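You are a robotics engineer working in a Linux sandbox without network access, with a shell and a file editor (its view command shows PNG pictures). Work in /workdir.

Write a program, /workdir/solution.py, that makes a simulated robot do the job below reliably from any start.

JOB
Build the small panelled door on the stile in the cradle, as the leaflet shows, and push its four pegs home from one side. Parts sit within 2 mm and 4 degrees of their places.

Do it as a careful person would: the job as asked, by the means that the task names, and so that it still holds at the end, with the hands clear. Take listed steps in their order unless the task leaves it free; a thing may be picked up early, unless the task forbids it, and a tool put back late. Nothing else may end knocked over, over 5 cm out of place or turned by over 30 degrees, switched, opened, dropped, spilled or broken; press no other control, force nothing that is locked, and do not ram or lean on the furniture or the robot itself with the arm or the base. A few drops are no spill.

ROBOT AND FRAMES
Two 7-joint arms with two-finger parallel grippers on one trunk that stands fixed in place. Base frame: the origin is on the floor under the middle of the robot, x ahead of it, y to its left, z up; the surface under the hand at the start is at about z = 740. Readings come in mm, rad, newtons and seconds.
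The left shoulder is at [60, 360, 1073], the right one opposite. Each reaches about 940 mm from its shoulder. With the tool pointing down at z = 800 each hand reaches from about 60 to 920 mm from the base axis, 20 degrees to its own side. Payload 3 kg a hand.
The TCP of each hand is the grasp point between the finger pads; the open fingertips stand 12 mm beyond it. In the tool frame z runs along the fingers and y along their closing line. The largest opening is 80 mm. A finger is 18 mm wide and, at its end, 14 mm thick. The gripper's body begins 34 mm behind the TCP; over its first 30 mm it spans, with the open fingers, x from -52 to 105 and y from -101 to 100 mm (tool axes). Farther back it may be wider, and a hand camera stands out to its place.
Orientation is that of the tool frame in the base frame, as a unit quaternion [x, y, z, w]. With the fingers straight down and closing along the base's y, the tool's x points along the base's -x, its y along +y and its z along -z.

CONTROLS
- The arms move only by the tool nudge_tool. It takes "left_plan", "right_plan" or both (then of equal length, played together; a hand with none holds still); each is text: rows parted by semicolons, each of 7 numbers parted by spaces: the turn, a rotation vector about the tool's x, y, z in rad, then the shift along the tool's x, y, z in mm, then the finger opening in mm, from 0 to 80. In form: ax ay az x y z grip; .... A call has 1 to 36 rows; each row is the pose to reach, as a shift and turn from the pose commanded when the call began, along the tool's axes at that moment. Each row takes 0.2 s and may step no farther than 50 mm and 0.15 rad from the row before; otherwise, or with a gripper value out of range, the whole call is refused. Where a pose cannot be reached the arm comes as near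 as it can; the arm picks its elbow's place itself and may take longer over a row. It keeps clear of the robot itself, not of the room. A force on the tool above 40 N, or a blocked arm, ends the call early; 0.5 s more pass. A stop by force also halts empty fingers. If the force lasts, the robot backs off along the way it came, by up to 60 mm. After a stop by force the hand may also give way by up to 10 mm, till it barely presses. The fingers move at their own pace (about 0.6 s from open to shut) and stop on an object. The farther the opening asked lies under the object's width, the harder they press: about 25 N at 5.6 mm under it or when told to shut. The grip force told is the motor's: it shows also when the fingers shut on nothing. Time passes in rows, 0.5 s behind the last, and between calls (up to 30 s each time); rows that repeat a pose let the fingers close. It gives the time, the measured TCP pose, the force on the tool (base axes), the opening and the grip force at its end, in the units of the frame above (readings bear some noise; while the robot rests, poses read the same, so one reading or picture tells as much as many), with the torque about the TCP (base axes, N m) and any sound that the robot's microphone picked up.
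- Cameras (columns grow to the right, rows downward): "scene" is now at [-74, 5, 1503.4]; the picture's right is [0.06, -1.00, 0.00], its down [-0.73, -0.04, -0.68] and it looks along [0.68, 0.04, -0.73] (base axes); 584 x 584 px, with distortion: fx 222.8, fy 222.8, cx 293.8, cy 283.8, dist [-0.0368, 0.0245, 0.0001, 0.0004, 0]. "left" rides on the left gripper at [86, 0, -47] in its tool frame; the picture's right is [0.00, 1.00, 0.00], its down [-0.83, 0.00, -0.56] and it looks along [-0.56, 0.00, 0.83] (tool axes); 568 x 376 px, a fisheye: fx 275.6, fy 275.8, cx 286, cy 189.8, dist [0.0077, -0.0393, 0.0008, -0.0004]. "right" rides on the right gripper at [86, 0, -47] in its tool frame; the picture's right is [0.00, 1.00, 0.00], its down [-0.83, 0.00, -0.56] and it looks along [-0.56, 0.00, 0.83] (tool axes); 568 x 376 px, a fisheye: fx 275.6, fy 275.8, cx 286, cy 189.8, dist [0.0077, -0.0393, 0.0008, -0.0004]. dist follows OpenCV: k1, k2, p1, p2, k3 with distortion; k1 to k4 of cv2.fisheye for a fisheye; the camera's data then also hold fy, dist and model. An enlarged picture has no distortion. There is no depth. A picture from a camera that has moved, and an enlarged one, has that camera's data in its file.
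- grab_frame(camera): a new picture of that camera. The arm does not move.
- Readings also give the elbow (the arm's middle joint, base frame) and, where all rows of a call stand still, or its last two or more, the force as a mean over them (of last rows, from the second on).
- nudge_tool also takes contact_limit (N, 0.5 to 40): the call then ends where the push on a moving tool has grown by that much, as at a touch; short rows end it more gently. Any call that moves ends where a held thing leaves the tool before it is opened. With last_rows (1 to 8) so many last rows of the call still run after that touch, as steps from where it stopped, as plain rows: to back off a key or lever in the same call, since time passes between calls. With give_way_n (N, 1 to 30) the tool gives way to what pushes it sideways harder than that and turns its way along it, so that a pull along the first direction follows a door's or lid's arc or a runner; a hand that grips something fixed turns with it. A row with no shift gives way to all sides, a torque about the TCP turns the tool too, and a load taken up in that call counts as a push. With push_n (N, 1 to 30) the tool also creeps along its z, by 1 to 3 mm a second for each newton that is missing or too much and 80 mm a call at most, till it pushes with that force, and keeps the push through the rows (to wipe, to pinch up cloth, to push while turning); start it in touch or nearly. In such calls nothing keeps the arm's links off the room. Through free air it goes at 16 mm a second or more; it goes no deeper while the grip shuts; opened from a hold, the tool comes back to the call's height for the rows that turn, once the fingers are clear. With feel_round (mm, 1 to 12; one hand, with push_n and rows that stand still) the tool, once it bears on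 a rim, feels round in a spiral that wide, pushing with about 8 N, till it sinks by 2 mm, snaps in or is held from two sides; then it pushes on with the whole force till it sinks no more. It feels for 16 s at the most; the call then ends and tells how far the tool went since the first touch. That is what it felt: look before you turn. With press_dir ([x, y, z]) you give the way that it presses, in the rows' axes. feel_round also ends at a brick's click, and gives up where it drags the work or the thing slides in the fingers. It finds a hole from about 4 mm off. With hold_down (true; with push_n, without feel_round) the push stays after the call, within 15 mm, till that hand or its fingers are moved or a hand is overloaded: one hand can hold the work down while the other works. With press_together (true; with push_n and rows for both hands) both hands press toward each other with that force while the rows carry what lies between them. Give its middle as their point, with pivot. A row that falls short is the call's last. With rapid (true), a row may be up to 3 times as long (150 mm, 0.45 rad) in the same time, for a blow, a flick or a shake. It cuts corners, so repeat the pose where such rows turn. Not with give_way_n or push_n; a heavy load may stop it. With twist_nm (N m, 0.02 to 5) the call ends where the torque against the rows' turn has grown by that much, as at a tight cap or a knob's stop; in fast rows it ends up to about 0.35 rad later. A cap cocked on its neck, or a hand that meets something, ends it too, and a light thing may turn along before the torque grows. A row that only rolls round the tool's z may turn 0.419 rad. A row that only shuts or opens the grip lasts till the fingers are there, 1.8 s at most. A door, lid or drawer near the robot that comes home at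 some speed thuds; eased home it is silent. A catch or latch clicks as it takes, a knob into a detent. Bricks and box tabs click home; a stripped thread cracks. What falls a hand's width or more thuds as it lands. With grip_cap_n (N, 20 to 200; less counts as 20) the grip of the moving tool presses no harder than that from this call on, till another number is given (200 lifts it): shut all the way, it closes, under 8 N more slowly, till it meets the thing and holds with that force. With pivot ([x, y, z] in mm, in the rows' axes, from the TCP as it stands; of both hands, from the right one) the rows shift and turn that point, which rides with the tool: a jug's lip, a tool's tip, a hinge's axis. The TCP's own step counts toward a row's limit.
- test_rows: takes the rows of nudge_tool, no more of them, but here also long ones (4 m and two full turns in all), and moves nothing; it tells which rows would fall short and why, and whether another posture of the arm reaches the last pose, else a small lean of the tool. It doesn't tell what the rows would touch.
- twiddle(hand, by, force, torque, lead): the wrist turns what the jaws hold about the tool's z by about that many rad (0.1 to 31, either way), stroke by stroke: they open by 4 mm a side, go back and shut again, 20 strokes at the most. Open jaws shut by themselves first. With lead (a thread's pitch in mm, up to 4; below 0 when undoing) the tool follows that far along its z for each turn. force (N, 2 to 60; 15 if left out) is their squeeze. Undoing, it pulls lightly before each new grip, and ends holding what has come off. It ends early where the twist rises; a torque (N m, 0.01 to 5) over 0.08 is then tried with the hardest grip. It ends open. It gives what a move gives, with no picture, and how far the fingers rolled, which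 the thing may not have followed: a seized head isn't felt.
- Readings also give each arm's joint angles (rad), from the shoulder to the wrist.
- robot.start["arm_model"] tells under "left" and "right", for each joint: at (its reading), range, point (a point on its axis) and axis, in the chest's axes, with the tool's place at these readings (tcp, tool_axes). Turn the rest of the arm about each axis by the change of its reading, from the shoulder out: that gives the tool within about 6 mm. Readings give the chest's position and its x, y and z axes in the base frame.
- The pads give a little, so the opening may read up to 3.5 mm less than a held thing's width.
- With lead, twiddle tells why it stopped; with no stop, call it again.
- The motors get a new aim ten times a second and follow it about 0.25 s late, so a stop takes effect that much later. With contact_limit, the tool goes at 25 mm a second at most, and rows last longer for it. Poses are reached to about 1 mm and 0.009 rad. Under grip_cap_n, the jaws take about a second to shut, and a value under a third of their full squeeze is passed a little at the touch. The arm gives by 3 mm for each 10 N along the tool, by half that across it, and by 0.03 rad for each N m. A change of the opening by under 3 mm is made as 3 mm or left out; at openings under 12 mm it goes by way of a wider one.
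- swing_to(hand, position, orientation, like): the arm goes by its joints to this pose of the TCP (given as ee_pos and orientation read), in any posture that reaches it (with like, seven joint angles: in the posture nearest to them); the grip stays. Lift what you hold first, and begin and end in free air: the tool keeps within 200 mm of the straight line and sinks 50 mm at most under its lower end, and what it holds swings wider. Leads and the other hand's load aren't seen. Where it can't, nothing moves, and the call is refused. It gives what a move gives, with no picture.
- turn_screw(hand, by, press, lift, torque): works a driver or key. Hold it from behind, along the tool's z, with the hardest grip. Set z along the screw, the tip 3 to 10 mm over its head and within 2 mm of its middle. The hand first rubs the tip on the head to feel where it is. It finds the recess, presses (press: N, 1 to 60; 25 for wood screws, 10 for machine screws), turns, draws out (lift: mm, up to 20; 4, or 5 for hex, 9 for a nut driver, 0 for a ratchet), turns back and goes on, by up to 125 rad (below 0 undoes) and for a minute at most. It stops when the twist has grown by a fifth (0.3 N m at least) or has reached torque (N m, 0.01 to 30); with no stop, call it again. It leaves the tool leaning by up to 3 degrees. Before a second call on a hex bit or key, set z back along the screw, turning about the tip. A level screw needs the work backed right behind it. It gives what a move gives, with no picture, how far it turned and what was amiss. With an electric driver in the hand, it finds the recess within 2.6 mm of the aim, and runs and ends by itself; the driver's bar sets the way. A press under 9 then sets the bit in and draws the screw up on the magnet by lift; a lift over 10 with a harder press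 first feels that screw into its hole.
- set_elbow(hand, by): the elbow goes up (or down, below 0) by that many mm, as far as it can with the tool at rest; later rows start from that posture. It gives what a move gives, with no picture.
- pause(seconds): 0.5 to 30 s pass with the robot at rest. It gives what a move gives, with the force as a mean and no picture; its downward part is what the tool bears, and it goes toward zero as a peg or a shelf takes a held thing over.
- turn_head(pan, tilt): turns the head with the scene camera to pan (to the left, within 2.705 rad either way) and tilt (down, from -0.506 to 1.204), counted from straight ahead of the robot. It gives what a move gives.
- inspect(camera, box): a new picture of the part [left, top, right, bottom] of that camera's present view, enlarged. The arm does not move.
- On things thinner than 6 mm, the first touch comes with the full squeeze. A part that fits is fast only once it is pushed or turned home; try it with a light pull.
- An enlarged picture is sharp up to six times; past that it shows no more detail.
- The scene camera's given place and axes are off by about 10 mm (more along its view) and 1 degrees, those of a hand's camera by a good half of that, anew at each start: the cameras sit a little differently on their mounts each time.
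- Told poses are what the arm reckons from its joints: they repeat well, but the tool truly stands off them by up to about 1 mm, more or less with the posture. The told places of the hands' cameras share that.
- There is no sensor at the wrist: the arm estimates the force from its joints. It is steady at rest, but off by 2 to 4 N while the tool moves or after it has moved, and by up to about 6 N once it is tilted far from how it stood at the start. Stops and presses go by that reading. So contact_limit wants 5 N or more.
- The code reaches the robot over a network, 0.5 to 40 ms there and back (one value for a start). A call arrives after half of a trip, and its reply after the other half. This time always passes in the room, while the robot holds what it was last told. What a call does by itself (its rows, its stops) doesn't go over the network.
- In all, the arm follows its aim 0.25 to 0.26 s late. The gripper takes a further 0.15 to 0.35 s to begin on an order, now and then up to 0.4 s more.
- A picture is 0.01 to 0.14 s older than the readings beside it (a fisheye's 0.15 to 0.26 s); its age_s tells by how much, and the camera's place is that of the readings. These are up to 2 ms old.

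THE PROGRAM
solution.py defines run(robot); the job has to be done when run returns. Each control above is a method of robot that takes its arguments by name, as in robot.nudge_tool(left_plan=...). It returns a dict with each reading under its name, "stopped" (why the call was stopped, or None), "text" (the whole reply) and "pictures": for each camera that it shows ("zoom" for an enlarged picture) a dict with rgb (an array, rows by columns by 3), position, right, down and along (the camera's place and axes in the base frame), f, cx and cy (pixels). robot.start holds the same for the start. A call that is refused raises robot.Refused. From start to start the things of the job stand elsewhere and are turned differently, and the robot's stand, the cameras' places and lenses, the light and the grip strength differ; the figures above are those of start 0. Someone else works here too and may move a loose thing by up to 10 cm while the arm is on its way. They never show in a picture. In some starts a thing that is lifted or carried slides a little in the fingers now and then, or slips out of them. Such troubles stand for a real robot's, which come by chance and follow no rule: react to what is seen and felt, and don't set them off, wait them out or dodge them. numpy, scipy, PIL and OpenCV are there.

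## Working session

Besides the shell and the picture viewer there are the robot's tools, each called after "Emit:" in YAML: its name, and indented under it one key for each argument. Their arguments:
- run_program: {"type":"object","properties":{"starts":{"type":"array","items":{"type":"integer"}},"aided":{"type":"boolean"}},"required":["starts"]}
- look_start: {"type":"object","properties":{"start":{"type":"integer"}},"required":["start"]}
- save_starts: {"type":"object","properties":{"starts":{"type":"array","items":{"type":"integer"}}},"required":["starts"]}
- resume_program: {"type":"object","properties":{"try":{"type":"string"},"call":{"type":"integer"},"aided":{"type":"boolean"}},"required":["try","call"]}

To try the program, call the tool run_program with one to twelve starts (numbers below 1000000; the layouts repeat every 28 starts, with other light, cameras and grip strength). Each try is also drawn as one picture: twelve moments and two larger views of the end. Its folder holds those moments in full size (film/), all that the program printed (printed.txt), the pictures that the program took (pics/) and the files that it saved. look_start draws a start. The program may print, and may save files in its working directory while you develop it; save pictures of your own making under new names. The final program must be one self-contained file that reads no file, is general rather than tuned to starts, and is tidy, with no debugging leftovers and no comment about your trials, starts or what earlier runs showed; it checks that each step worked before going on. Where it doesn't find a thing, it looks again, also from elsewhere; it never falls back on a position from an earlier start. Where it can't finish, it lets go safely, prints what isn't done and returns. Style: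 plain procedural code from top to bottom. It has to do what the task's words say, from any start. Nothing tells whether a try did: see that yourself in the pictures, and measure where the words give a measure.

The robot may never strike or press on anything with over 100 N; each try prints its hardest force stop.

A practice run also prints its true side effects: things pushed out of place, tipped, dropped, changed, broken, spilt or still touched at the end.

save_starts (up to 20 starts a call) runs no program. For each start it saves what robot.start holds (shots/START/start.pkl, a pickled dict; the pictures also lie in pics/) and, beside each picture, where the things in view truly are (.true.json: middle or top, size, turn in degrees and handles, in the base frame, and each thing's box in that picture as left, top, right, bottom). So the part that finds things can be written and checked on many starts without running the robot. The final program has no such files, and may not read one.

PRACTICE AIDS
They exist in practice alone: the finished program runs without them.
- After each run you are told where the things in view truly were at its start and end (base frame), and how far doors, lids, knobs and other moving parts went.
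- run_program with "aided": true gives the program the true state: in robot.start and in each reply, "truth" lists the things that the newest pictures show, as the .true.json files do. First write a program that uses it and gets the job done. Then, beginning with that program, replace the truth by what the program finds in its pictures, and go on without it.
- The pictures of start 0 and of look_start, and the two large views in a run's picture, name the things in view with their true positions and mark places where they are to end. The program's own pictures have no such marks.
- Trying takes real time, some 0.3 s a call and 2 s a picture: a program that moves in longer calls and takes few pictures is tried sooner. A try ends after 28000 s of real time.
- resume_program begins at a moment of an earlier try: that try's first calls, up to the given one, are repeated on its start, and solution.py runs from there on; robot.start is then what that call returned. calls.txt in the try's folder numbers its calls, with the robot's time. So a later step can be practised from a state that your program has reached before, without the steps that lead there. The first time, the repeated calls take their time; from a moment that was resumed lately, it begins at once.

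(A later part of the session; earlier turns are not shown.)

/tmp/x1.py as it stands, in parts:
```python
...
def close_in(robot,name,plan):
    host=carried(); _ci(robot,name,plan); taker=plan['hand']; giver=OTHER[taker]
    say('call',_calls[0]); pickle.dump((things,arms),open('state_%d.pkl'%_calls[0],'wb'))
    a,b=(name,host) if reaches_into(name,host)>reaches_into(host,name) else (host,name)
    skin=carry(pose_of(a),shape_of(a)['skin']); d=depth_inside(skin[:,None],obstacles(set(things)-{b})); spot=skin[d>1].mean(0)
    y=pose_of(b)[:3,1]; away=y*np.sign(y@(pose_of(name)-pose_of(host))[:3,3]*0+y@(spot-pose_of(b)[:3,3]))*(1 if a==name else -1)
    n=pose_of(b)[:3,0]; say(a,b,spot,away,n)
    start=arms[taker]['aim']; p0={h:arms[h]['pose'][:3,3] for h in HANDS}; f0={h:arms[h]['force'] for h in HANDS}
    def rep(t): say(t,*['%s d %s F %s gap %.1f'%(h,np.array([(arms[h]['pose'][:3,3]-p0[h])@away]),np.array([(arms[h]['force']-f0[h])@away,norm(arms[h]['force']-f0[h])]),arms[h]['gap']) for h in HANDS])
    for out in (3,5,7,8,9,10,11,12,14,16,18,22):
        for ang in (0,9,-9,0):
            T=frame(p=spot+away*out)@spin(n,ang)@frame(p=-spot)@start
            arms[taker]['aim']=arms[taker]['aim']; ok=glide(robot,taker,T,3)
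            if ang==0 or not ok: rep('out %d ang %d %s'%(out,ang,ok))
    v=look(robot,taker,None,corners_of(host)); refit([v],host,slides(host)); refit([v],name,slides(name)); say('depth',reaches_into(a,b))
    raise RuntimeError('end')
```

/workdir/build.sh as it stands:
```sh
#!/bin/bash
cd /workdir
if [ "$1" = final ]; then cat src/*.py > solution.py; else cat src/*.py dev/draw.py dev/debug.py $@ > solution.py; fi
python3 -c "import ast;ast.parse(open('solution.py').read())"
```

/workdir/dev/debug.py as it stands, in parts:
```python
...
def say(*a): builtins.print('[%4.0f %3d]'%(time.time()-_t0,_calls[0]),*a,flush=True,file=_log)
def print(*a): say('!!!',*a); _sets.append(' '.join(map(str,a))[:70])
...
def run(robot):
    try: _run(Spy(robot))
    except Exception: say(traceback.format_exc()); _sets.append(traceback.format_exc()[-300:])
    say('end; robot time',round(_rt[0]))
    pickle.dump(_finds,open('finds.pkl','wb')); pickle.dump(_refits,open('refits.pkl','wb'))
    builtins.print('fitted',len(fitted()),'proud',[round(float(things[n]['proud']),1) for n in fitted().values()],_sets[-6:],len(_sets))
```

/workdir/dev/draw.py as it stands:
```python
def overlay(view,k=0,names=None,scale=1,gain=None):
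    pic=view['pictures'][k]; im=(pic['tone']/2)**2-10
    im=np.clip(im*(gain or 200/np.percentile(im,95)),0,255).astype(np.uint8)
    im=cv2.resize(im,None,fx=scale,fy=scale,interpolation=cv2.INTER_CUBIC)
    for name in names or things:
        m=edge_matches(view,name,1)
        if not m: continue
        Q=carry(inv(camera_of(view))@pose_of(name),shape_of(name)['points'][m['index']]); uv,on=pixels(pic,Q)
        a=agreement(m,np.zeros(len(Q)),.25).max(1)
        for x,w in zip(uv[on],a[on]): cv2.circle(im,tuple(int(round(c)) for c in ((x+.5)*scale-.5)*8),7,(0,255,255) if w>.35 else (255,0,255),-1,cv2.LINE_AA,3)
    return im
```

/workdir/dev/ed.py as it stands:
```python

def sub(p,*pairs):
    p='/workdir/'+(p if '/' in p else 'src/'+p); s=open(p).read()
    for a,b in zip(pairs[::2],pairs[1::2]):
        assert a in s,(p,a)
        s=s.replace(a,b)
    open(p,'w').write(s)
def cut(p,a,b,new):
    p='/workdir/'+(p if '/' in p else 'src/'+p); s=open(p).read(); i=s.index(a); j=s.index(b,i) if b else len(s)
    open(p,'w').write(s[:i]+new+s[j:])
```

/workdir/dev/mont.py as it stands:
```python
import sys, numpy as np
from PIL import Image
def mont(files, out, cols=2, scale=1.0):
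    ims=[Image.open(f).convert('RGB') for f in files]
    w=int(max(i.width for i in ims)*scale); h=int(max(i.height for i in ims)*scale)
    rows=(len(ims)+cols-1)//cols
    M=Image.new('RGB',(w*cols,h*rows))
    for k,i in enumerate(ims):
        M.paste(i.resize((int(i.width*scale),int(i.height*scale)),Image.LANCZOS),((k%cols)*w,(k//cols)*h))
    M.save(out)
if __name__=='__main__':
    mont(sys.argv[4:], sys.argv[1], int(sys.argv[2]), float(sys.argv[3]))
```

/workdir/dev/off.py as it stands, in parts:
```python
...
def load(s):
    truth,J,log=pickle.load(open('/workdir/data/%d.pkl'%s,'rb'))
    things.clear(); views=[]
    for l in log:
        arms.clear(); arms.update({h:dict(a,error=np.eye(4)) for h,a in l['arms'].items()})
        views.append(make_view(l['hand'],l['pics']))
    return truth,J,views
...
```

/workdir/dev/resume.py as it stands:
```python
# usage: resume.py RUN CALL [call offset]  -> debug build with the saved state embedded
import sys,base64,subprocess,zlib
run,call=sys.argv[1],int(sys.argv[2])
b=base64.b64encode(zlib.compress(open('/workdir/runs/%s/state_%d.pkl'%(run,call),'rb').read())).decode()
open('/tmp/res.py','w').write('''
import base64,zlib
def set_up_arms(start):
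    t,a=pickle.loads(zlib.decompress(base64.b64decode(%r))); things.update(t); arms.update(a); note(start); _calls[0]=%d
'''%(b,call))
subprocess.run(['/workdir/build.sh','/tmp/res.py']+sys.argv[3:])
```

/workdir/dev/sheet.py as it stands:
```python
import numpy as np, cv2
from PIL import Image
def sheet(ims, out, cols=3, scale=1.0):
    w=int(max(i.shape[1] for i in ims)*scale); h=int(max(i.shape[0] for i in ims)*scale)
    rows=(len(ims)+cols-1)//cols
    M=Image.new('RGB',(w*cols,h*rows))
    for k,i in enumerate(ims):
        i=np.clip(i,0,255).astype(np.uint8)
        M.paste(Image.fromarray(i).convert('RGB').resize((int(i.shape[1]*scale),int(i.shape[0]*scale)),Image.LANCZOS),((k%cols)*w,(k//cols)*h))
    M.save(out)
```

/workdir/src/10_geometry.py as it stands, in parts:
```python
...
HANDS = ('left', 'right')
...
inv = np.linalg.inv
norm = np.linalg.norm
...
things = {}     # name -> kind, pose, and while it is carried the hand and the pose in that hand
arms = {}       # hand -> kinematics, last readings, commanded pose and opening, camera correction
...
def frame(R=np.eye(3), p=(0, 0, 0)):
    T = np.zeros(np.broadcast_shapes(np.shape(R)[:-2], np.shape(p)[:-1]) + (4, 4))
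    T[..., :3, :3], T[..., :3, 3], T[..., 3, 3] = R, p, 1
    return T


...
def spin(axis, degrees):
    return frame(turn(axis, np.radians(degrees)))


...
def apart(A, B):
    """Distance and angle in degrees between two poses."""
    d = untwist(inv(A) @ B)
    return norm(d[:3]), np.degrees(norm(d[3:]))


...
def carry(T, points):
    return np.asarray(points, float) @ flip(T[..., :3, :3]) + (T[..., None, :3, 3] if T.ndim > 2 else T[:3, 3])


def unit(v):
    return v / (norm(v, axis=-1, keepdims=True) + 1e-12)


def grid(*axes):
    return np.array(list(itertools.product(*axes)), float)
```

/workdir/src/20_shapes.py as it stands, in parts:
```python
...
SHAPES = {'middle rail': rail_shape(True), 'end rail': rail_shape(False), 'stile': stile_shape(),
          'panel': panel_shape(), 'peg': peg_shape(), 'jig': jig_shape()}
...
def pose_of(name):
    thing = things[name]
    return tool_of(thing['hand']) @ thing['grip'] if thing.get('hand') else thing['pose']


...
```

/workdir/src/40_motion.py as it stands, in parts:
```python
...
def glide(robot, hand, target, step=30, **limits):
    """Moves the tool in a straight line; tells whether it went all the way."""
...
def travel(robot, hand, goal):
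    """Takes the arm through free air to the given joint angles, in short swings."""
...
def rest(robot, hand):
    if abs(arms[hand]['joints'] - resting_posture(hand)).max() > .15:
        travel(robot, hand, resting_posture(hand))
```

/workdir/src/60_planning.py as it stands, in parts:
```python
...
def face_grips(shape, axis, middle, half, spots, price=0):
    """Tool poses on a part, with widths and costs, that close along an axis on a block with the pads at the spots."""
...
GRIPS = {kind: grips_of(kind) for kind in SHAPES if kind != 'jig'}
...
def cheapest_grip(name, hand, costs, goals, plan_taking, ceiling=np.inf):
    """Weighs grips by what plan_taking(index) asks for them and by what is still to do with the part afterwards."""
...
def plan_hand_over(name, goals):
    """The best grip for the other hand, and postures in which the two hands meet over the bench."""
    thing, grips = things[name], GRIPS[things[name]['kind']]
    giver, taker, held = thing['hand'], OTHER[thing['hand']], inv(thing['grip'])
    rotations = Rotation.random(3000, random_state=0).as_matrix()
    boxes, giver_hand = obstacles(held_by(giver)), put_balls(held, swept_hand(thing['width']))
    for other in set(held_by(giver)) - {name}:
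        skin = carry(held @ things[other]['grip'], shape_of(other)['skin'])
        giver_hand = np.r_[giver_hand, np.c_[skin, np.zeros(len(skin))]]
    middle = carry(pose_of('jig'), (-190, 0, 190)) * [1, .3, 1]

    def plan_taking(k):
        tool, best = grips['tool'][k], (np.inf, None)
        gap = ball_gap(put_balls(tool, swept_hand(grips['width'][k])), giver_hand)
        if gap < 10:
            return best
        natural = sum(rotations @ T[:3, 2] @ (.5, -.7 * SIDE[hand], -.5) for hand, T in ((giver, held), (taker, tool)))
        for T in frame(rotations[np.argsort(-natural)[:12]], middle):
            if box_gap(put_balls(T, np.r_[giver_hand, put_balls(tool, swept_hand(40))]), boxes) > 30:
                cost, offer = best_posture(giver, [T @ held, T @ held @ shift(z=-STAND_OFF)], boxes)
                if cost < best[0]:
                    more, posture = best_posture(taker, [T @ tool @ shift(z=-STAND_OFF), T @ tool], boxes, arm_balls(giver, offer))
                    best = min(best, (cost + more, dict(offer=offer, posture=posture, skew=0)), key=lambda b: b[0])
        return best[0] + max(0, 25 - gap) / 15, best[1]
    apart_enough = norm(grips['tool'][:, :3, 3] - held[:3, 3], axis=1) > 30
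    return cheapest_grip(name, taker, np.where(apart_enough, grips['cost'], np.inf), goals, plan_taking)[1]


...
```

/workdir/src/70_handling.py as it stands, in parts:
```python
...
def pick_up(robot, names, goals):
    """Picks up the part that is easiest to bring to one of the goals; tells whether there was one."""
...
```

```bash
cd /workdir && cut -c1-190 runs/023_start9/log.txt | head -42
```

```text
[   0  82] --- step
[   1  83]  gap left 39.8
[   1  83] put aside rail 2
[  19  87] take rail 2 end rail right w 22.0 skew 0 tcp in part [  0. -13.  20.] z [ 0.39  0.74 -0.54] from left
[  29  94]  refit v1 rail 2 score 0.88 n [180] moved [-0.8 -0.2 -1.1 -0.1  1.1  0.6] at [601.2  -7.  930.3] views [0.7] [1.1] gap 39.5
[  36  98]  gap right 21.6
[  36  98] call 98
[  36  98] rail 3 rail 2 [615.23   4.7  930.24] [-0.39 -0.74  0.55] [-0.5   0.67  0.55]
[  37  99] out 3 ang 0 True left d [1.25] F [3.77 3.97] gap 39.5 right d [1.78] F [-4.62  4.84] gap 21.6
[  43 102] out 3 ang 0 True left d [0.54] F [1.95 4.34] gap 39.5 right d [2.53] F [-1.13  4.17] gap 21.6
[  43 103] out 5 ang 0 True left d [1.42] F [4.07 4.97] gap 39.5 right d [3.92] F [-3.1   4.76] gap 21.6
[  49 106] out 5 ang 0 True left d [1.24] F [2.27 3.97] gap 39.5 right d [3.8] F [-2.49  4.85] gap 21.6
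[  50 107] out 7 ang 0 True left d [1.65] F [3.91 4.82] gap 39.5 right d [5.] F [-3.69  5.2 ] gap 21.6
[  55 110] out 7 ang 0 True left d [1.46] F [2.82 4.44] gap 39.5 right d [5.49] F [-4.01  6.07] gap 21.6
[  56 111] out 8 ang 0 True left d [2.09] F [3.84 5.52] gap 39.5 right d [6.55] F [-6.14  8.22] gap 21.6
[  62 114] out 8 ang 0 True left d [2.] F [3.94 5.01] gap 39.5 right d [6.83] F [-3.25  4.58] gap 21.6
[  63 115] out 9 ang 0 True left d [1.66] F [3.59 4.66] gap 39.5 right d [6.82] F [-3.41  4.6 ] gap 21.6
[  68 118] out 9 ang 0 True left d [1.57] F [2.92 4.75] gap 39.5 right d [7.69] F [-4.15  6.07] gap 21.6
[  69 119] out 10 ang 0 True left d [1.64] F [2.85 4.67] gap 39.5 right d [7.87] F [-3.86  5.88] gap 21.6
[  74 122] out 10 ang 0 True left d [1.76] F [2.24 4.59] gap 39.5 right d [8.3] F [-3.39  5.38] gap 21.6
[  75 123] out 11 ang 0 True left d [2.16] F [3.79 5.36] gap 39.5 right d [9.41] F [-5.02  6.43] gap 21.6
[  81 126] out 11 ang 0 True left d [1.75] F [3.47 4.33] gap 39.5 right d [8.77] F [-5.82  7.02] gap 21.6
[  82 127] out 12 ang 0 True left d [1.94] F [4.46 4.8 ] gap 39.5 right d [9.86] F [-6.68  8.12] gap 21.6
[  88 130] out 12 ang 0 True left d [1.62] F [3.06 4.8 ] gap 39.5 right d [10.16] F [-4.22  6.53] gap 21.6
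[  88 131] out 14 ang 0 True left d [2.37] F [5.03 6.89] gap 39.5 right d [11.39] F [-5.77  7.23] gap 21.6
[  94 134] out 14 ang 0 True left d [2.07] F [3.44 5.29] gap 39.5 right d [11.88] F [-6.24  7.78] gap 21.6
[  95 135] out 16 ang 0 True left d [2.87] F [4.82 6.62] gap 39.5 right d [13.08] F [-7.88  9.72] gap 21.6
[ 101 138] out 16 ang 0 True left d [2.45] F [4.94 6.77] gap 39.5 right d [13.82] F [-7.27  8.58] gap 21.6
[ 102 139] out 18 ang 0 True left d [3.36] F [7.88 9.61] gap 39.5 right d [15.07] F [-10.25  11.73] gap 21.6
[ 107 142] out 18 ang 0 True left d [2.31] F [4.93 7.53] gap 39.8 right d [15.3] F [-7.89  9.92] gap 21.6
[ 109 143] out 22 ang 0 True left d [4.79] F [ 9.57 10.82] gap 39.8 right d [18.41] F [-12.22  14.25] gap 21.6
[ 114 146] out 22 ang 0 True left d [3.06] F [6.54 8.24] gap 40.0 right d [19.24] F [-7.55 10.67] gap 21.6
[ 117 149]  refit v2 rail 3 score 0.00 n [0] moved [ 0. -0. -0.  0.  0. -0.] at [586.3  35.5 865.7] views [0.65] [0.9] gap 40.0
[ 117 149]  refit v3 rail 2 score 0.81 n [171] moved [ 0.3  7.3  2.5 14.7  0.  -0.2] at [595.3 -15.7 936.5] views [0.66] [0.8] gap 21.6
[ 117 149] depth 4.2489624
[ 117 149] Traceback (most recent call last):
  File "solution.py", line 1909, in run
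    try: _run(Spy(robot))
         ~~~~^^^^^^^^^^^^
  File "solution.py", line 1830, in run
    if not next_step(robot):
           ~~~~~~~~~^^^^^^^
```

```bash
cd /workdir && python3 - <<'E'
exec(open('/workdir/dev/ed.py').read())
sub('60_planning.py',"giver_hand = np.r_[giver_hand, np.c_[skin, np.zeros(len(skin))]]","giver_hand = np.r_[giver_hand, np.c_[skin, np.full(len(skin), -8)]]",
'''    apart_enough = norm(grips['tool'][:, :3, 3] - held[:3, 3], axis=1) > 30
    return cheapest_grip(name, taker, np.where(apart_enough, grips['cost'], np.inf), goals, plan_taking)[1]''',
'''    usable = (norm(grips['tool'][:, :3, 3] - held[:3, 3], axis=1) > 30) & (grips['width'] > 30 * bool(thing.get('rides')))
    return cheapest_grip(name, taker, np.where(usable, grips['cost'], np.inf), goals, plan_taking)[1]''')
E
cat > /tmp/c.py <<'E'
exec(open('/workdir/dev/off.py').read())
t,a=pickle.load(open('/workdir/runs/021_start9/state_82.pkl','rb')); things.update(t); arms.update(a)
for n in ('rail 2','rail 3'): things[n]['width']=39.5
t0=time.time(); print(plan_hand_over('rail 2',[]),time.time()-t0)
print(inv(things['rail 2']['grip'])); print(inv(things['rail 2']['grip'])@things['rail 3']['grip'])
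E
python3 /tmp/c.py
```

```text
{'offer': array([ 0.1 ,  0.61,  0.28,  1.84,  1.8 ,  0.95, -0.72]), 'posture': array([ 0.11,  0.5 ,  0.04,  2.19,  1.79,  1.6 , -0.35]), 'skew': 0, 'hand': 'right', 'width': np.float64(40.0), 'tool': array([[  0.,   0.,   1.,  -1.],
       [  0.,   1.,   0.,   0.],
       [ -1.,   0.,   0., -40.],
       [  0.,   0.,   0.,   1.]])} 2.3477416038513184
[[-0.26 -0.01 -0.96  9.17]
 [-0.49 -0.86  0.14 63.4 ]
 [-0.83  0.51  0.22 47.36]
 [ 0.    0.    0.    1.  ]]
[[-1.   -0.01  0.01  0.27]
 [ 0.01 -0.86  0.51 63.88]
 [ 0.    0.51  0.86 48.04]
 [ 0.    0.    0.    1.  ]]
```

```bash
cd /workdir && sed -i 's/for out in (3,5,7,8,9,10,11,12,14,16,18,22):/for out in (4,7,9,11,13,15,18,22):/; s/for ang in (0,9,-9,0):/for ang in (0,12,-12,0):/; s/if ang==0 or not ok: rep/rep/' /tmp/x1.py && sed -i "s/^    raise RuntimeError('end')/    raise SystemExit/; s/v=look(robot,taker,None,corners_of(host)); refit(\[v\],host,slides(host));/v=look(robot,taker,None,corners_of(host)); refit([v,look(robot,giver,None)],host,slides(host));/" /tmp/x1.py && sed -i "s/    raise SystemExit/    raise RuntimeError/" /tmp/x1.py && sed -i 's/_sets.append(traceback.format_exc()\[-300:\])/_sets.append(traceback.format_exc()[-60:])/' dev/debug.py && python3 dev/resume.py 021_start9 82 /tmp/x1.py
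```

```text
(no output)
```

Emit:
resume_program:
  try: "021_start9"
  call: 82

```text
start 9: the program ran to its end; ended at 130 s after 53 calls; force stops 0; side effects: panel door rail0 is still touched; panel door mid is still touched; panel door rail0 does not stay where it was left; picture: runs/024_start9/film.png
truly, at the start (base frame, mm): end rail middle [844.0, 324.0, 763.0], turned -166.0 degrees; end rail middle [753.0, 423.0, 759.0], turned 102.0 degrees; middle rail middle [793.0, 262.0, 763.0], turned -17.0 degrees; raised panel middle [820.0, -310.0, 812.0], turned -90.0 degrees; raised panel middle [895.0, -310.0, 812.0], turned -90.0 degrees; grooved stile middle [672.0, -10.0, 772.0], turned -90.0 degrees; door peg middle [723.0, -255.0, 792.0], turned -90.0 degrees; door peg middle [723.0, -295.0, 792.0], turned -90.0 degrees; door peg middle [723.0, -335.0, 792.0], turned -90.0 degrees; door peg middle [723.0, -375.0, 792.0], turned -90.0 degrees; grooved stile middle [790.0, -20.0, 796.0], turned -90.0 degrees; door jig board middle [790.0, -20.0, 772.0], turned -90.0 degrees
truly, at the end (base frame, mm): end rail middle [589.0, -5.0, 918.0], turned -13.0 degrees; end rail middle [753.0, 423.0, 759.0], turned 102.0 degrees; middle rail middle [671.0, -13.0, 941.0], turned 131.0 degrees; raised panel middle [820.0, -310.0, 812.0], turned -90.0 degrees; raised panel middle [895.0, -310.0, 812.0], turned -90.0 degrees; grooved stile middle [672.0, -10.0, 772.0], turned -90.0 degrees; door peg middle [723.0, -255.0, 792.0], turned -90.0 degrees; grooved stile middle [790.0, -20.0, 796.0], turned -90.0 degrees; door jig board middle [790.0, -20.0, 772.0], turned -90.0 degrees
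fitted 0 proud [] [' line 1935, in close_in\n    raise RuntimeError\nRuntimeError\n'] 1
```

```bash
cd /workdir && cut -c11-150 runs/024_start9/log.txt | head -44
```

```text
 --- step
  gap left 39.8
 put aside rail 2
 take rail 2 end rail right w 40.0 skew 0 tcp in part [ -9.   0. -40.] z [0.05 0.99 0.14] from left
  refit v1 rail 2 score 0.82 n [305] moved [-1.   1.  -1.   0.2  0.9  0.8] at [600.1  -6.8 931.2] views [0.74] [0.8] gap 39.5
  gap right 39.5
 call 98
 rail 3 rail 2 [603.47  -8.56 947.81] [-0.7   0.15 -0.7 ] [0.05 0.99 0.16]
 out 4 ang 0 True left d [1.6] F [3.67 3.73] gap 39.5 right d [2.23] F [-2.64  3.12] gap 39.5
 out 4 ang 12 True left d [0.43] F [3.14 4.7 ] gap 39.5 right d [-4.65] F [-4.12  4.94] gap 39.5
 out 4 ang -12 True left d [-0.34] F [0.44 1.79] gap 40.3 right d [10.1] F [-1.39  2.4 ] gap 40.0
 out 4 ang 0 True left d [0.34] F [3.96 4.33] gap 39.5 right d [2.75] F [-1.34  2.03] gap 39.5
 out 7 ang 0 True left d [1.37] F [5.99 6.23] gap 39.5 right d [4.45] F [-6.09  6.72] gap 39.5
 out 7 ang 12 True left d [0.95] F [6.34 7.64] gap 39.5 right d [-1.81] F [-3.73  5.15] gap 39.5
 out 7 ang -12 True left d [-1.02] F [2.24 2.55] gap 40.9 right d [12.53] F [-3.77  4.89] gap 39.5
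 out 7 ang 0 True left d [0.7] F [4.12 5.14] gap 39.8 right d [5.12] F [-4.98  5.37] gap 39.5
 out 9 ang 0 True left d [1.41] F [6.99 7.47] gap 39.8 right d [6.05] F [-6.65  7.14] gap 39.5
 out 9 ang 12 True left d [0.74] F [8.13 8.99] gap 39.8 right d [-0.53] F [-5.77  6.4 ] gap 39.5
 out 9 ang -12 True left d [-0.74] F [4.83 5.08] gap 40.6 right d [13.81] F [-4.44  4.98] gap 39.5
 out 9 ang 0 True left d [0.6] F [5.92 7.58] gap 39.8 right d [6.46] F [-5.2  5.8] gap 39.5
 out 11 ang 0 True left d [1.56] F [8.17 8.73] gap 39.8 right d [8.05] F [-7.63  7.87] gap 39.5
 out 11 ang 12 True left d [1.23] F [6.8  7.83] gap 39.8 right d [1.45] F [-5.48  6.09] gap 39.5
 out 11 ang -12 True left d [-0.27] F [6.56 6.6 ] gap 40.6 right d [15.36] F [-5.02  5.61] gap 39.5
 out 11 ang 0 True left d [1.12] F [7.51 8.17] gap 40.0 right d [8.74] F [-6.7   7.35] gap 39.5
 out 13 ang 0 True left d [1.59] F [8.46 8.97] gap 40.0 right d [9.61] F [-8.12  8.7 ] gap 39.5
 out 13 ang 12 True left d [1.44] F [7.3  8.31] gap 40.0 right d [3.11] F [-6.68  7.71] gap 39.5
 out 13 ang -12 True left d [0.68] F [6.17 6.33] gap 40.6 right d [16.64] F [-6.34  6.8 ] gap 39.5
 out 13 ang 0 True left d [0.81] F [8.4  9.06] gap 40.3 right d [10.35] F [-7.45  8.37] gap 39.5
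 out 15 ang 0 True left d [1.62] F [9.07 9.33] gap 40.3 right d [10.99] F [-8.38  9.35] gap 39.5
 out 15 ang 12 True left d [1.66] F [8.61 9.  ] gap 40.3 right d [4.83] F [-7.44  7.57] gap 39.5
 out 15 ang -12 True left d [1.14] F [7.65 7.8 ] gap 40.6 right d [17.77] F [-9.63 10.1 ] gap 39.5
 out 15 ang 0 True left d [1.52] F [9.09 9.17] gap 40.3 right d [11.81] F [-7.5   8.06] gap 39.5
 out 18 ang 0 True left d [2.64] F [10.18 10.21] gap 40.3 right d [13.35] F [-11.31  11.65] gap 39.5
 out 18 ang 12 True left d [2.15] F [9.42 9.71] gap 40.3 right d [7.1] F [-10.64  11.06] gap 39.5
 out 18 ang -12 True left d [1.8] F [8.97 9.01] gap 40.9 right d [19.45] F [-8.81  9.11] gap 39.5
 out 18 ang 0 True left d [1.97] F [10.36 10.38] gap 40.6 right d [14.38] F [-9.24  9.45] gap 39.5
 out 22 ang 0 True left d [3.24] F [12.85 12.87] gap 40.6 right d [15.99] F [-12.52  12.66] gap 39.5
 out 22 ang 12 True left d [3.66] F [11.39 11.55] gap 40.6 right d [10.33] F [-11.31  12.64] gap 39.5
 out 22 ang -12 True left d [2.89] F [11.45 11.73] gap 41.2 right d [22.88] F [-10.21  11.33] gap 39.5
 out 22 ang 0 True left d [2.82] F [11.32 11.37] gap 41.2 right d [17.28] F [-10.63  11.32] gap 39.5
  refit v2 rail 3 score 0.40 n [193, 206] moved [-0.2 -1.1  1.6 -0.5  0.   1.1] at [678.2 -12.1 940.9] views [0.58 0.22] [0.5 1. ] gap 41.2
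  refit v3 rail 2 score 0.74 n [237] moved [-0.6  0.4  0.8 -0.3 -0.8  0.3] at [589.6  -5.6 918.4] views [0.59] [0.5] gap 39.5
 depth -6.215332
 Traceback (most recent call last):
```

```bash
cd /workdir && python3 dev/mont.py /tmp/m.jpg 1 0.8 runs/024_start9/v001* runs/024_start9/v003*
```

```text
(no output)
```

View /tmp/m.jpg

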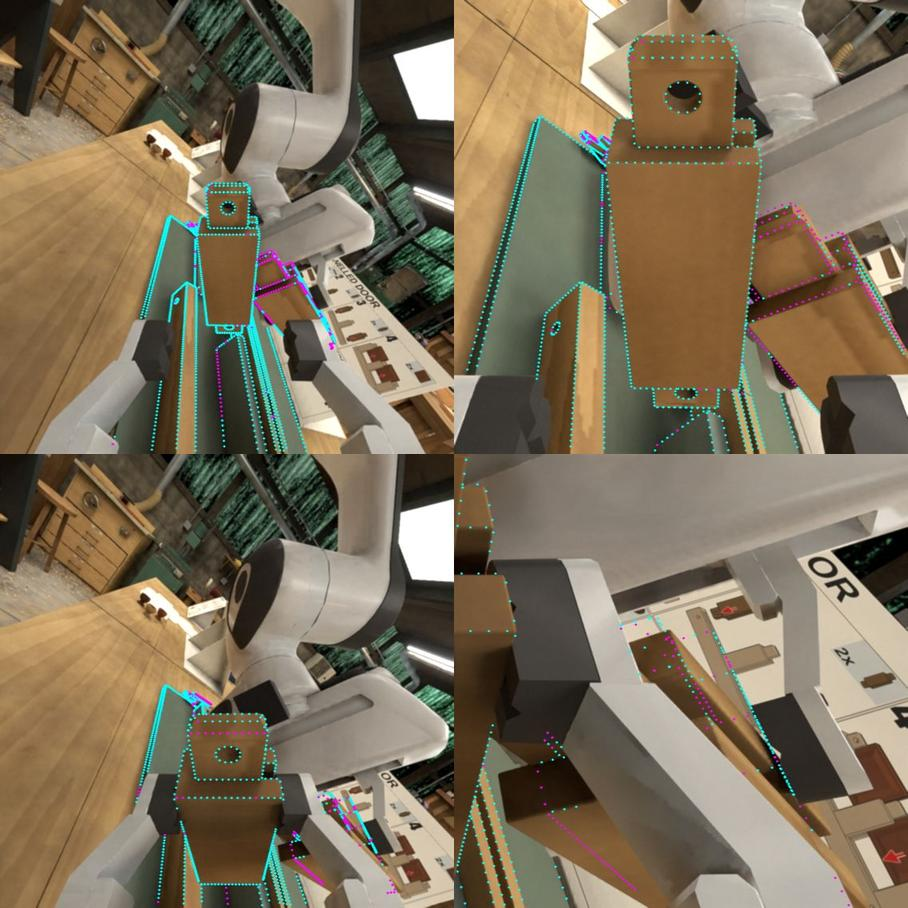

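```bash
cd /workdir && cat > /tmp/x2.py <<'E'

_note=note
def note(r):
    for h in HANDS: arms[h]['torque']=np.array(r[h+'_ft_torque'])
    return _note(r)
def next_step(robot):
    name,host='rail 2','rail 3'; taker,giver='right','left'; a,b=host,name
    G=pose_of(b); T=pose_of(a); away=np.array([-0.7,0.15,-0.7]); n=G[:3,0]*np.sign(G[:3,0]@[0,1,0])
    c=carry(T,grid([0],(-20,20),(-52,52))); spot=c[np.argmin(abs((c-G[:3,3])@away))]; say(spot,(spot-G[:3,3])@away)
    start=arms[taker]['aim']; p0={h:arms[h]['pose'] for h in HANDS}; f0={h:arms[h]['force'] for h in HANDS}; t0={h:arms[h]['torque'] for h in HANDS}
    def rep(t): say(t,*['%s d %.1f rot %.1f F %s M %.2f gap %.1f'%(h[0],(arms[h]['pose'][:3,3]-p0[h][:3,3])@away,apart(p0[h],arms[h]['pose'])[1],np.array([(arms[h]['force']-f0[h])@away,norm(arms[h]['force']-f0[h])]),(arms[h]['torque']-t0[h])@n,arms[h]['gap']) for h in HANDS])
    for out,ang in ((2,0),(2,-5),(2,-10),(2,-15),(2,-20),(3,-25),(4,-30),(8,-30),(12,-30),(18,-25)):
        ok=glide(robot,taker,frame(p=spot+away*out)@spin(n,ang)@frame(p=-spot)@start,3); note(robot.pause(seconds=.5))
        rep('out %d ang %d %s'%(out,ang,ok))
    raise RuntimeError
E
python3 dev/resume.py 024_start9 98 /tmp/x2.py
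```

```text
(no output)
```

Emit:
resume_program:
  try: "024_start9"
  call: 16

```text
start 9: the program ran to its end; ended at 52 s after 20 calls; force stops 0; side effects: none; picture: runs/025_start9/film.png
truly, at the start (base frame, mm): end rail middle [844.0, 324.0, 763.0], turned -166.0 degrees; end rail middle [753.0, 423.0, 759.0], turned 102.0 degrees; middle rail middle [793.0, 262.0, 763.0], turned -17.0 degrees; raised panel middle [820.0, -310.0, 812.0], turned -90.0 degrees; raised panel middle [895.0, -310.0, 812.0], turned -90.0 degrees; grooved stile middle [672.0, -10.0, 772.0], turned -90.0 degrees; door peg middle [723.0, -255.0, 792.0], turned -90.0 degrees; door peg middle [723.0, -295.0, 792.0], turned -90.0 degrees; door peg middle [723.0, -335.0, 792.0], turned -90.0 degrees; door peg middle [723.0, -375.0, 792.0], turned -90.0 degrees; grooved stile middle [790.0, -20.0, 796.0], turned -90.0 degrees; door jig board middle [790.0, -20.0, 772.0], turned -90.0 degrees
truly, at the end (base frame, mm): end rail middle [844.0, 324.0, 763.0], turned -166.0 degrees; end rail middle [753.0, 423.0, 759.0], turned 102.0 degrees; middle rail middle [793.0, 262.0, 763.0], turned -17.0 degrees; raised panel middle [820.0, -310.0, 812.0], turned -90.0 degrees; raised panel middle [895.0, -310.0, 812.0], turned -90.0 degrees; grooved stile middle [672.0, -10.0, 772.0], turned -90.0 degrees; door peg middle [723.0, -255.0, 792.0], turned -90.0 degrees; door peg middle [723.0, -295.0, 792.0], turned -90.0 degrees; door peg middle [723.0, -335.0, 792.0], turned -90.0 degrees; door peg middle [723.0, -375.0, 792.0], turned -90.0 degrees; grooved stile middle [790.0, -20.0, 796.0], turned -90.0 degrees; door jig board middle [790.0, -20.0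, 772.0], turned -90.0 degrees
fitted 0 proud [] ['line 1932, in next_step\n    raise RuntimeError\nRuntimeError\n'] 1
```

```bash
cd /workdir && sed -n '1,2p;14,18p' runs/024_start9/calls.txt; cut -c11-170 runs/025_start9/log.txt | head -14
```

```text
1 2.4 s swing_to
2 4.5 s swing_to
14 11.8 s inspect
15 13.3 s swing_to
16 14.8 s swing_to
17 15.8 s pause
18 15.8 s inspect
 [ 518.99  359.65 1067.31] 204.4848884284039
 out 2 ang 0 False l d 0.0 rot 0.0 F [0.01 0.3 ] M 0.00 gap 80.1 r d 1.4 rot 0.4 F [1.14 1.53] M 0.23 gap 0.0
 out 2 ang -5 True l d 0.0 rot 0.0 F [0.4  0.52] M 0.04 gap 80.1 r d 194.3 rot 106.1 F [3.49 3.57] M 0.17 gap 0.0
 out 2 ang -10 True l d 0.1 rot 0.0 F [0.06 0.4 ] M -0.01 gap 80.1 r d 218.5 rot 106.7 F [3.24 5.29] M 0.04 gap 0.0
 out 2 ang -15 True l d 0.0 rot 0.0 F [-0.32  0.82] M 0.08 gap 80.1 r d 243.1 rot 106.9 F [1.31 1.99] M 0.32 gap 0.0
 out 2 ang -20 True l d 0.0 rot 0.0 F [0.07 0.98] M -0.05 gap 80.1 r d 268.3 rot 107.9 F [1.25 3.36] M 0.22 gap 0.0
 out 3 ang -25 True l d 0.0 rot 0.0 F [-0.45  0.97] M 0.01 gap 80.1 r d 294.3 rot 108.3 F [2.16 3.46] M 0.21 gap 0.0
 out 4 ang -30 True l d 0.1 rot 0.0 F [-0.43  1.18] M 0.06 gap 80.1 r d 320.5 rot 109.0 F [2.35 3.49] M 0.23 gap 0.0
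 out 8 ang -30 True l d 0.1 rot 0.0 F [-0.48  1.4 ] M -0.01 gap 80.1 r d 325.0 rot 109.0 F [1.64 3.21] M 0.16 gap 0.0
 out 12 ang -30 True l d 0.0 rot 0.0 F [-0.47  1.36] M -0.02 gap 80.1 r d 328.3 rot 109.0 F [1.59 2.13] M 0.30 gap 0.0
 out 18 ang -25 True l d 0.0 rot 0.0 F [-0.92  1.36] M 0.02 gap 80.1 r d 309.6 rot 108.3 F [3.96 4.88] M -0.05 gap 0.0
 Traceback (most recent call last):
lution.py", line 1909, in run
run(Spy(robot))
```

Emit:
resume_program:
  try: "024_start9"
  call: 98

```text
start 9: the program ran to its end; ended at 110 s after 20 calls; force stops 0; side effects: panel door rail0 is still touched; panel door mid is still touched; picture: runs/026_start9/film.png
truly, at the start (base frame, mm): end rail middle [844.0, 324.0, 763.0], turned -166.0 degrees; end rail middle [753.0, 423.0, 759.0], turned 102.0 degrees; middle rail middle [793.0, 262.0, 763.0], turned -17.0 degrees; raised panel middle [820.0, -310.0, 812.0], turned -90.0 degrees; raised panel middle [895.0, -310.0, 812.0], turned -90.0 degrees; grooved stile middle [672.0, -10.0, 772.0], turned -90.0 degrees; door peg middle [723.0, -255.0, 792.0], turned -90.0 degrees; door peg middle [723.0, -295.0, 792.0], turned -90.0 degrees; door peg middle [723.0, -335.0, 792.0], turned -90.0 degrees; door peg middle [723.0, -375.0, 792.0], turned -90.0 degrees; grooved stile middle [790.0, -20.0, 796.0], turned -90.0 degrees; door jig board middle [790.0, -20.0, 772.0], turned -90.0 degrees
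truly, at the end (base frame, mm): end rail middle [601.0, -4.0, 909.0], turned -27.0 degrees; end rail middle [753.0, 423.0, 759.0], turned 102.0 degrees; middle rail middle [673.0, -13.0, 940.0], turned 106.0 degrees; raised panel middle [820.0, -310.0, 812.0], turned -90.0 degrees; raised panel middle [895.0, -310.0, 812.0], turned -90.0 degrees; grooved stile middle [672.0, -10.0, 772.0], turned -90.0 degrees; door peg middle [723.0, -255.0, 792.0], turned -90.0 degrees; grooved stile middle [790.0, -20.0, 796.0], turned -90.0 degrees; door jig board middle [790.0, -20.0, 772.0], turned -90.0 degrees
fitted 0 proud [] ['line 1932, in next_step\n    raise RuntimeError\nRuntimeError\n'] 1
```

```bash
cd /workdir && cut -c11-170 runs/026_start9/log.txt | head -12
```

```text
 [623.89  -7.61 935.  ] -19.64352076899355
 out 2 ang 0 True l d 0.6 rot 0.3 F [2.15 2.65] M -0.16 gap 39.5 r d 1.2 rot 0.2 F [-2.1   2.95] M -0.17 gap 39.5
 out 2 ang -5 True l d 0.4 rot 1.1 F [3.12 3.51] M -0.58 gap 39.5 r d 5.9 rot 4.4 F [-4.65  5.04] M 0.55 gap 39.5
 out 2 ang -10 True l d -0.2 rot 1.0 F [3.44 3.6 ] M -0.54 gap 40.3 r d 10.7 rot 9.2 F [-6.12  6.53] M 0.53 gap 39.5
 out 2 ang -15 True l d -0.9 rot 1.0 F [1.9  2.01] M -0.70 gap 41.2 r d 15.7 rot 14.0 F [-1.32  5.62] M 0.74 gap 39.5
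 out 2 ang -20 True l d -0.0 rot 0.5 F [0.94 2.49] M -0.67 gap 41.7 r d 18.9 rot 19.2 F [-2.36  2.76] M 0.81 gap 40.6
 out 3 ang -25 True l d -0.2 rot 0.4 F [0.82 2.25] M -0.70 gap 42.6 r d 23.4 rot 24.1 F [-0.63  3.03] M 0.83 gap 40.9
 out 4 ang -30 True l d -0.0 rot 0.4 F [3.   4.32] M -0.78 gap 43.7 r d 27.5 rot 29.7 F [-1.4   4.57] M 0.62 gap 41.4
 out 8 ang -30 True l d 1.2 rot 0.2 F [7.15 7.8 ] M -0.75 gap 43.7 r d 29.7 rot 30.1 F [-5.89  7.07] M 0.31 gap 41.4
 out 12 ang -30 True l d 2.2 rot 0.3 F [8.8  9.03] M -0.78 gap 43.7 r d 32.2 rot 30.2 F [-7.76  8.64] M 0.30 gap 40.9
 out 18 ang -25 True l d 3.3 rot 0.4 F [10.19 10.18] M -0.41 gap 43.4 r d 34.1 rot 25.7 F [-10.29  11.15] M 0.10 gap 39.5
 Traceback (most recent call last):
```

```bash
cd /workdir && cp solution.py /tmp/sol_keep.py && cat > solution.py <<'E'
def run(robot):
    print(robot.start['text'][:600])
    robot.grab_frame(camera='right'); robot.grab_frame(camera='left'); robot.grab_frame(camera='scene')
E
```

```text
(no output)
```

Emit:
resume_program:
  try: "021_start9"
  call: 196

```text
start 9: the program ran to its end; ended at 216 s after 3 calls; force stops 0; side effects: panel door rail0 is still touched; panel door mid is still touched; picture: runs/027_start9/film.png
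truly, at the start (base frame, mm): end rail middle [844.0, 324.0, 763.0], turned -166.0 degrees; end rail middle [753.0, 423.0, 759.0], turned 102.0 degrees; middle rail middle [793.0, 262.0, 763.0], turned -17.0 degrees; raised panel middle [820.0, -310.0, 812.0], turned -90.0 degrees; raised panel middle [895.0, -310.0, 812.0], turned -90.0 degrees; grooved stile middle [672.0, -10.0, 772.0], turned -90.0 degrees; door peg middle [723.0, -255.0, 792.0], turned -90.0 degrees; door peg middle [723.0, -295.0, 792.0], turned -90.0 degrees; door peg middle [723.0, -335.0, 792.0], turned -90.0 degrees; door peg middle [723.0, -375.0, 792.0], turned -90.0 degrees; grooved stile middle [790.0, -20.0, 796.0], turned -90.0 degrees; door jig board middle [790.0, -20.0, 772.0], turned -90.0 degrees
truly, at the end (base frame, mm): end rail middle [634.0, -5.0, 934.0], turned -179.0 degrees; end rail middle [753.0, 423.0, 759.0], turned 102.0 degrees; middle rail middle [532.0, -3.0, 902.0], turned 172.0 degrees; raised panel middle [820.0, -310.0, 812.0], turned -90.0 degrees; grooved stile middle [672.0, -10.0, 772.0], turned -90.0 degrees; door peg middle [723.0, -295.0, 792.0], turned -90.0 degrees; door peg middle [723.0, -375.0, 792.0], turned -90.0 degrees; grooved stile middle [790.0, -20.0, 796.0], turned -90.0 degrees; door jig board middle [790.0, -20.0, 772.0], turned -90.0 degrees
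time_s: 215.5
left_ee_pos: [518.6, 3.8, 899.9]
left_orientation: [-0.056, -0.7, 0.711, -0.029]
left_contact_force: [12.8, -2.7, 5.5]
left_ft_torque: [-0.01, -0.76, 0.14]
left_finger_gap: 40.0
left_gripper_force: 29.2
left_joint angles: [0.213, 0.546, 0.119, 2.199, 1.806, 1.422, -1.319]
left_elbow: [287.0, 301.0, 1300.0]
right_ee_pos: [637.4, -15.0, 984.7]
right_orientation: [-0.561, 0.433, 0.411, 0.573]
right_contact_force: [-11.1, 1.7, -4.6]
right_ft_torque: [-0.39, 0.91, 0.09]
right_finger_gap: 43.4
right_gripper_force: 29.5
right_joint angles: [0.326, 0.531, -0.07, 1.937, 1.829, 1.407, -2.7
```

```bash
cd /workdir && ls runs/027_start9/pics; python3 dev/mont.py /tmp/m.jpg 2 1 runs/027_start9/pics/*_right.png runs/027_start9/pics/*_left.png
```

```text
229_right.json
229_right.png
230_left.json
230_left.png
231_scene.json
231_scene.png
```

```bash
cd /workdir && cat > solution.py <<'E'
def run(robot):
    pass
E
sed -n '197,214p' runs/021_start9/calls.txt | tr '\n' ';'
```

```text
197 217.1 s swing_to;198 218.2 s nudge_tool;199 219.3 s nudge_tool;200 220.5 s nudge_tool;201 221.5 s pause;202 221.5 s inspect;203 221.6 s inspect;204 226.3 s nudge_tool;205 228.3 s swing_to;206 230.3 s swing_to;207 232.2 s swing_to;208 233.7 s swing_to;209 235.1 s swing_to;210 236.6 s swing_to;211 242.9 s nudge_tool;212 244.2 s nudge_tool;213 245.9 s nudge_tool;214 247.9 s swing_to;
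```

Emit:
resume_program:
  try: "021_start9"
  call: 204

```text
start 9: the program ran to its end; ended at 226 s after 0 calls; force stops 0; side effects: panel door mid is still touched; picture: runs/028_start9/film.png
truly, at the start (base frame, mm): end rail middle [844.0, 324.0, 763.0], turned -166.0 degrees; end rail middle [753.0, 423.0, 759.0], turned 102.0 degrees; middle rail middle [793.0, 262.0, 763.0], turned -17.0 degrees; raised panel middle [820.0, -310.0, 812.0], turned -90.0 degrees; raised panel middle [895.0, -310.0, 812.0], turned -90.0 degrees; grooved stile middle [672.0, -10.0, 772.0], turned -90.0 degrees; door peg middle [723.0, -255.0, 792.0], turned -90.0 degrees; door peg middle [723.0, -295.0, 792.0], turned -90.0 degrees; door peg middle [723.0, -335.0, 792.0], turned -90.0 degrees; door peg middle [723.0, -375.0, 792.0], turned -90.0 degrees; grooved stile middle [790.0, -20.0, 796.0], turned -90.0 degrees; door jig board middle [790.0, -20.0, 772.0], turned -90.0 degrees
truly, at the end (base frame, mm): end rail middle [674.0, 21.0, 803.0], turned -127.0 degrees; end rail middle [753.0, 423.0, 759.0], turned 102.0 degrees; middle rail middle [507.0, 12.0, 909.0], turned -87.0 degrees; raised panel middle [820.0, -310.0, 812.0], turned -90.0 degrees; grooved stile middle [672.0, -10.0, 772.0], turned -90.0 degrees; grooved stile middle [790.0, -20.0, 796.0], turned -90.0 degrees; door jig board middle [790.0, -20.0, 772.0], turned -90.0 degrees
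```

```bash
cd /workdir && cat > /tmp/x2.py <<'E'

_note=note
def note(r):
    for h in HANDS: arms[h]['torque']=np.array(r[h+'_ft_torque'])
    return _note(r)
def next_step(robot):
    name,host='rail 2','rail 3'; taker,giver='right','left'; a,b=host,name
    G=pose_of(b); T=pose_of(a); away=np.array([-0.7,0.15,-0.7]); n=G[:3,2]
    spot=np.array([603.47,-8.56,947.81])
    start=arms[taker]['aim']; p0={h:arms[h]['pose'] for h in HANDS}; f0={h:arms[h]['force'] for h in HANDS}; t0={h:arms[h]['torque'] for h in HANDS}
    def rep(t): say(t,*['%s d %.1f rot %.1f F %s M %.2f gap %.1f'%(h[0],(arms[h]['pose'][:3,3]-p0[h][:3,3])@away,apart(p0[h],arms[h]['pose'])[1],np.array([(arms[h]['force']-f0[h])@away,norm(arms[h]['force']-f0[h])]),(arms[h]['torque']-t0[h])@n,arms[h]['gap']) for h in HANDS])
    for out,ang in ((3,0),(3,7),(3,14),(3,21),(3,0),(4,-7),(4,-14),(4,-21),(5,0),(6,21),(7,-21),(8,0),(14,0),(20,0)):
        ok=glide(robot,taker,frame(p=spot+away*out)@spin(n,ang)@frame(p=-spot)@start,3); note(robot.pause(seconds=.5))
        rep('out %d ang %d %s'%(out,ang,ok))
    raise RuntimeError
E
python3 dev/resume.py 024_start9 98 /tmp/x2.py
```

```text
(no output)
```

Emit:
resume_program:
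  try: "024_start9"
  call: 98

```text
start 9: the program ran to its end; ended at 121 s after 28 calls; force stops 0; side effects: panel door rail0 is still touched; panel door mid is still touched; picture: runs/029_start9/film.png
truly, at the start (base frame, mm): end rail middle [844.0, 324.0, 763.0], turned -166.0 degrees; end rail middle [753.0, 423.0, 759.0], turned 102.0 degrees; middle rail middle [793.0, 262.0, 763.0], turned -17.0 degrees; raised panel middle [820.0, -310.0, 812.0], turned -90.0 degrees; raised panel middle [895.0, -310.0, 812.0], turned -90.0 degrees; grooved stile middle [672.0, -10.0, 772.0], turned -90.0 degrees; door peg middle [723.0, -255.0, 792.0], turned -90.0 degrees; door peg middle [723.0, -295.0, 792.0], turned -90.0 degrees; door peg middle [723.0, -335.0, 792.0], turned -90.0 degrees; door peg middle [723.0, -375.0, 792.0], turned -90.0 degrees; grooved stile middle [790.0, -20.0, 796.0], turned -90.0 degrees; door jig board middle [790.0, -20.0, 772.0], turned -90.0 degrees
truly, at the end (base frame, mm): end rail middle [601.0, 7.0, 931.0], turned -18.0 degrees; end rail middle [753.0, 423.0, 759.0], turned 102.0 degrees; middle rail middle [678.0, -13.0, 941.0], turned 150.0 degrees; raised panel middle [895.0, -310.0, 812.0], turned -90.0 degrees; grooved stile middle [672.0, -10.0, 772.0], turned -90.0 degrees; grooved stile middle [790.0, -20.0, 796.0], turned -90.0 degrees; door jig board middle [790.0, -20.0, 772.0], turned -90.0 degrees
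fitted 0 proud [] ['line 1932, in next_step\n    raise RuntimeError\nRuntimeError\n'] 1
```

```bash
cd /workdir && cut -c11-170 runs/029_start9/log.txt | head -15
```

```text
 out 3 ang 0 True l d 0.8 rot 0.5 F [4.23 4.25] M -0.02 gap 39.5 r d 1.8 rot 0.4 F [-3.23  4.26] M 0.20 gap 39.5
 out 3 ang 7 True l d 0.6 rot 1.3 F [3.26 4.86] M 0.67 gap 39.8 r d 3.2 rot 5.5 F [-3.84  4.88] M -0.77 gap 39.5
 out 3 ang 14 True l d 0.3 rot 0.7 F [5.74 6.01] M 0.56 gap 39.8 r d 4.1 rot 12.9 F [-3.84  5.16] M -0.37 gap 40.6
 out 3 ang 21 True l d 0.3 rot 0.9 F [2.92 3.11] M 0.80 gap 39.8 r d 5.6 rot 19.8 F [0.11 4.54] M -0.54 gap 41.2
 out 3 ang 0 True l d 0.4 rot 0.8 F [2.1  2.54] M 0.06 gap 39.5 r d 2.1 rot 1.0 F [-2.26  2.4 ] M 0.60 gap 39.2
 out 4 ang -7 True l d 0.5 rot 0.8 F [3.63 4.75] M -0.18 gap 39.5 r d 1.4 rot 6.0 F [-2.77  2.88] M 0.84 gap 39.2
    TEXT nudge_tool stopped in row 2 (right hand): the held thing left the tool; the commanded pose is now the measured one
 out 4 ang -14 False l d 0.4 rot 0.6 F [0.71 2.1 ] M 0.08 gap 39.5 r d 0.9 rot 13.9 F [0.3  3.42] M -0.00 gap 0.0
 out 4 ang -21 True l d 0.6 rot 0.6 F [1.98 2.47] M -0.12 gap 39.5 r d -0.6 rot 20.9 F [-0.41  1.46] M 0.08 gap 0.0
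 out 5 ang 0 True l d 0.8 rot 0.4 F [1.82 2.6 ] M 0.18 gap 39.5 r d 4.8 rot 0.3 F [-0.41  0.73] M 0.06 gap 0.0
 out 6 ang 21 True l d 0.4 rot 0.6 F [-1.15  3.27] M 0.33 gap 39.5 r d 9.0 rot 20.7 F [3.35 3.35] M 0.20 gap 0.0
 out 7 ang -21 True l d 0.6 rot 0.6 F [-0.1   1.22] M 0.00 gap 39.5 r d 1.9 rot 21.0 F [-2.29  3.07] M -0.15 gap 0.0
 out 8 ang 0 True l d 0.6 rot 0.6 F [0.75 1.75] M -0.04 gap 39.5 r d 7.8 rot 0.3 F [-0.92  2.17] M -0.09 gap 0.0
 out 14 ang 0 True l d 0.5 rot 0.6 F [0.71 1.6 ] M -0.03 gap 39.5 r d 14.1 rot 0.3 F [-1.66  2.57] M -0.09 gap 0.0
 out 20 ang 0 True l d 0.6 rot 0.6 F [0.71 1.6 ] M -0.02 gap 39.5 r d 20.0 rot 0.3 F [-1.81  2.26] M -0.03 gap 0.0
```

```bash
cd /workdir && cat > /tmp/x3.py <<'E'

_note=note
def note(r):
    for h in HANDS: arms[h]['torque']=np.array(r[h+'_ft_torque'])
    return _note(r)
def next_step(robot):
    a,b='rail 3','rail 2'; G=pose_of(b); T=pose_of(a)
    zs=np.sign((G[:3,3]-T[:3,3])@T[:3,2])           # wedged end of T
    zg=np.sign((T[:3,3]-G[:3,3])@G[:3,2])           # open side of G
    K=GRIPS['middle rail']; m=(K['width']==40)&(K['tool'][:,2,3]*zs<-15); GRIPS['middle rail']={k:v[m] for k,v in K.items()}
    GRIPS['end rail']=face_grips(SHAPES['end rail'],1,(0,0,68*zg),(8,13,14),[(0,0,68*zg)])
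    GRIPS['end rail']['width']=GRIPS['end rail']['width']+0.
    say(len(GRIPS['end rail']['width']),m.sum())
    try: pick_up(robot,[a],[])
    except Setback as e: say(e)
    plan=plan_hand_over(b,[]); say(plan)
    giver,taker='left','right'
    rest(robot,taker); travel(robot,giver,plan['offer']); close_in(robot,b,plan)
    say('call',_calls[0]); pickle.dump((things,arms),open('state_%d.pkl'%_calls[0],'wb'))
    G=pose_of(b); away=unit(arms[giver]['pose'][:3,3]-arms[taker]['pose'][:3,3]); n=G[:3,0]; away=unit(away-n*(away@n)); say(away@G[:3,:3])
    start=arms[taker]['aim']; p0={h:arms[h]['pose'] for h in HANDS}; f0={h:arms[h]['force'] for h in HANDS}; t0={h:arms[h]['torque'] for h in HANDS}
    def rep(t): say(t,*['%s d %.1f rot %.1f F %s M %.2f gap %.1f'%(h[0],(arms[h]['pose'][:3,3]-p0[h][:3,3])@away,apart(p0[h],arms[h]['pose'])[1],np.array([(arms[h]['force']-f0[h])@away,norm(arms[h]['force']-f0[h])]),(arms[h]['torque']-t0[h])@n,arms[h]['gap']) for h in HANDS])
    for s in (4,8,12,16,20,24,28,32,20,5,-10,-25):
        ok=glide(robot,taker,frame(p=away*s)@start,1.5); note(robot.pause(seconds=.5))
        rep('in %d %s'%(s,ok))
    raise RuntimeError
E
python3 - <<'E'
exec(open('/workdir/dev/ed.py').read())
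sub('60_planning.py',"(grips['width'] > 30 * bool(thing.get('rides')))","(grips['width'] > 25 * bool(thing.get('rides')))")
E
python3 dev/resume.py 020_start9 70 /tmp/x3.py
```

```text
(no output)
```

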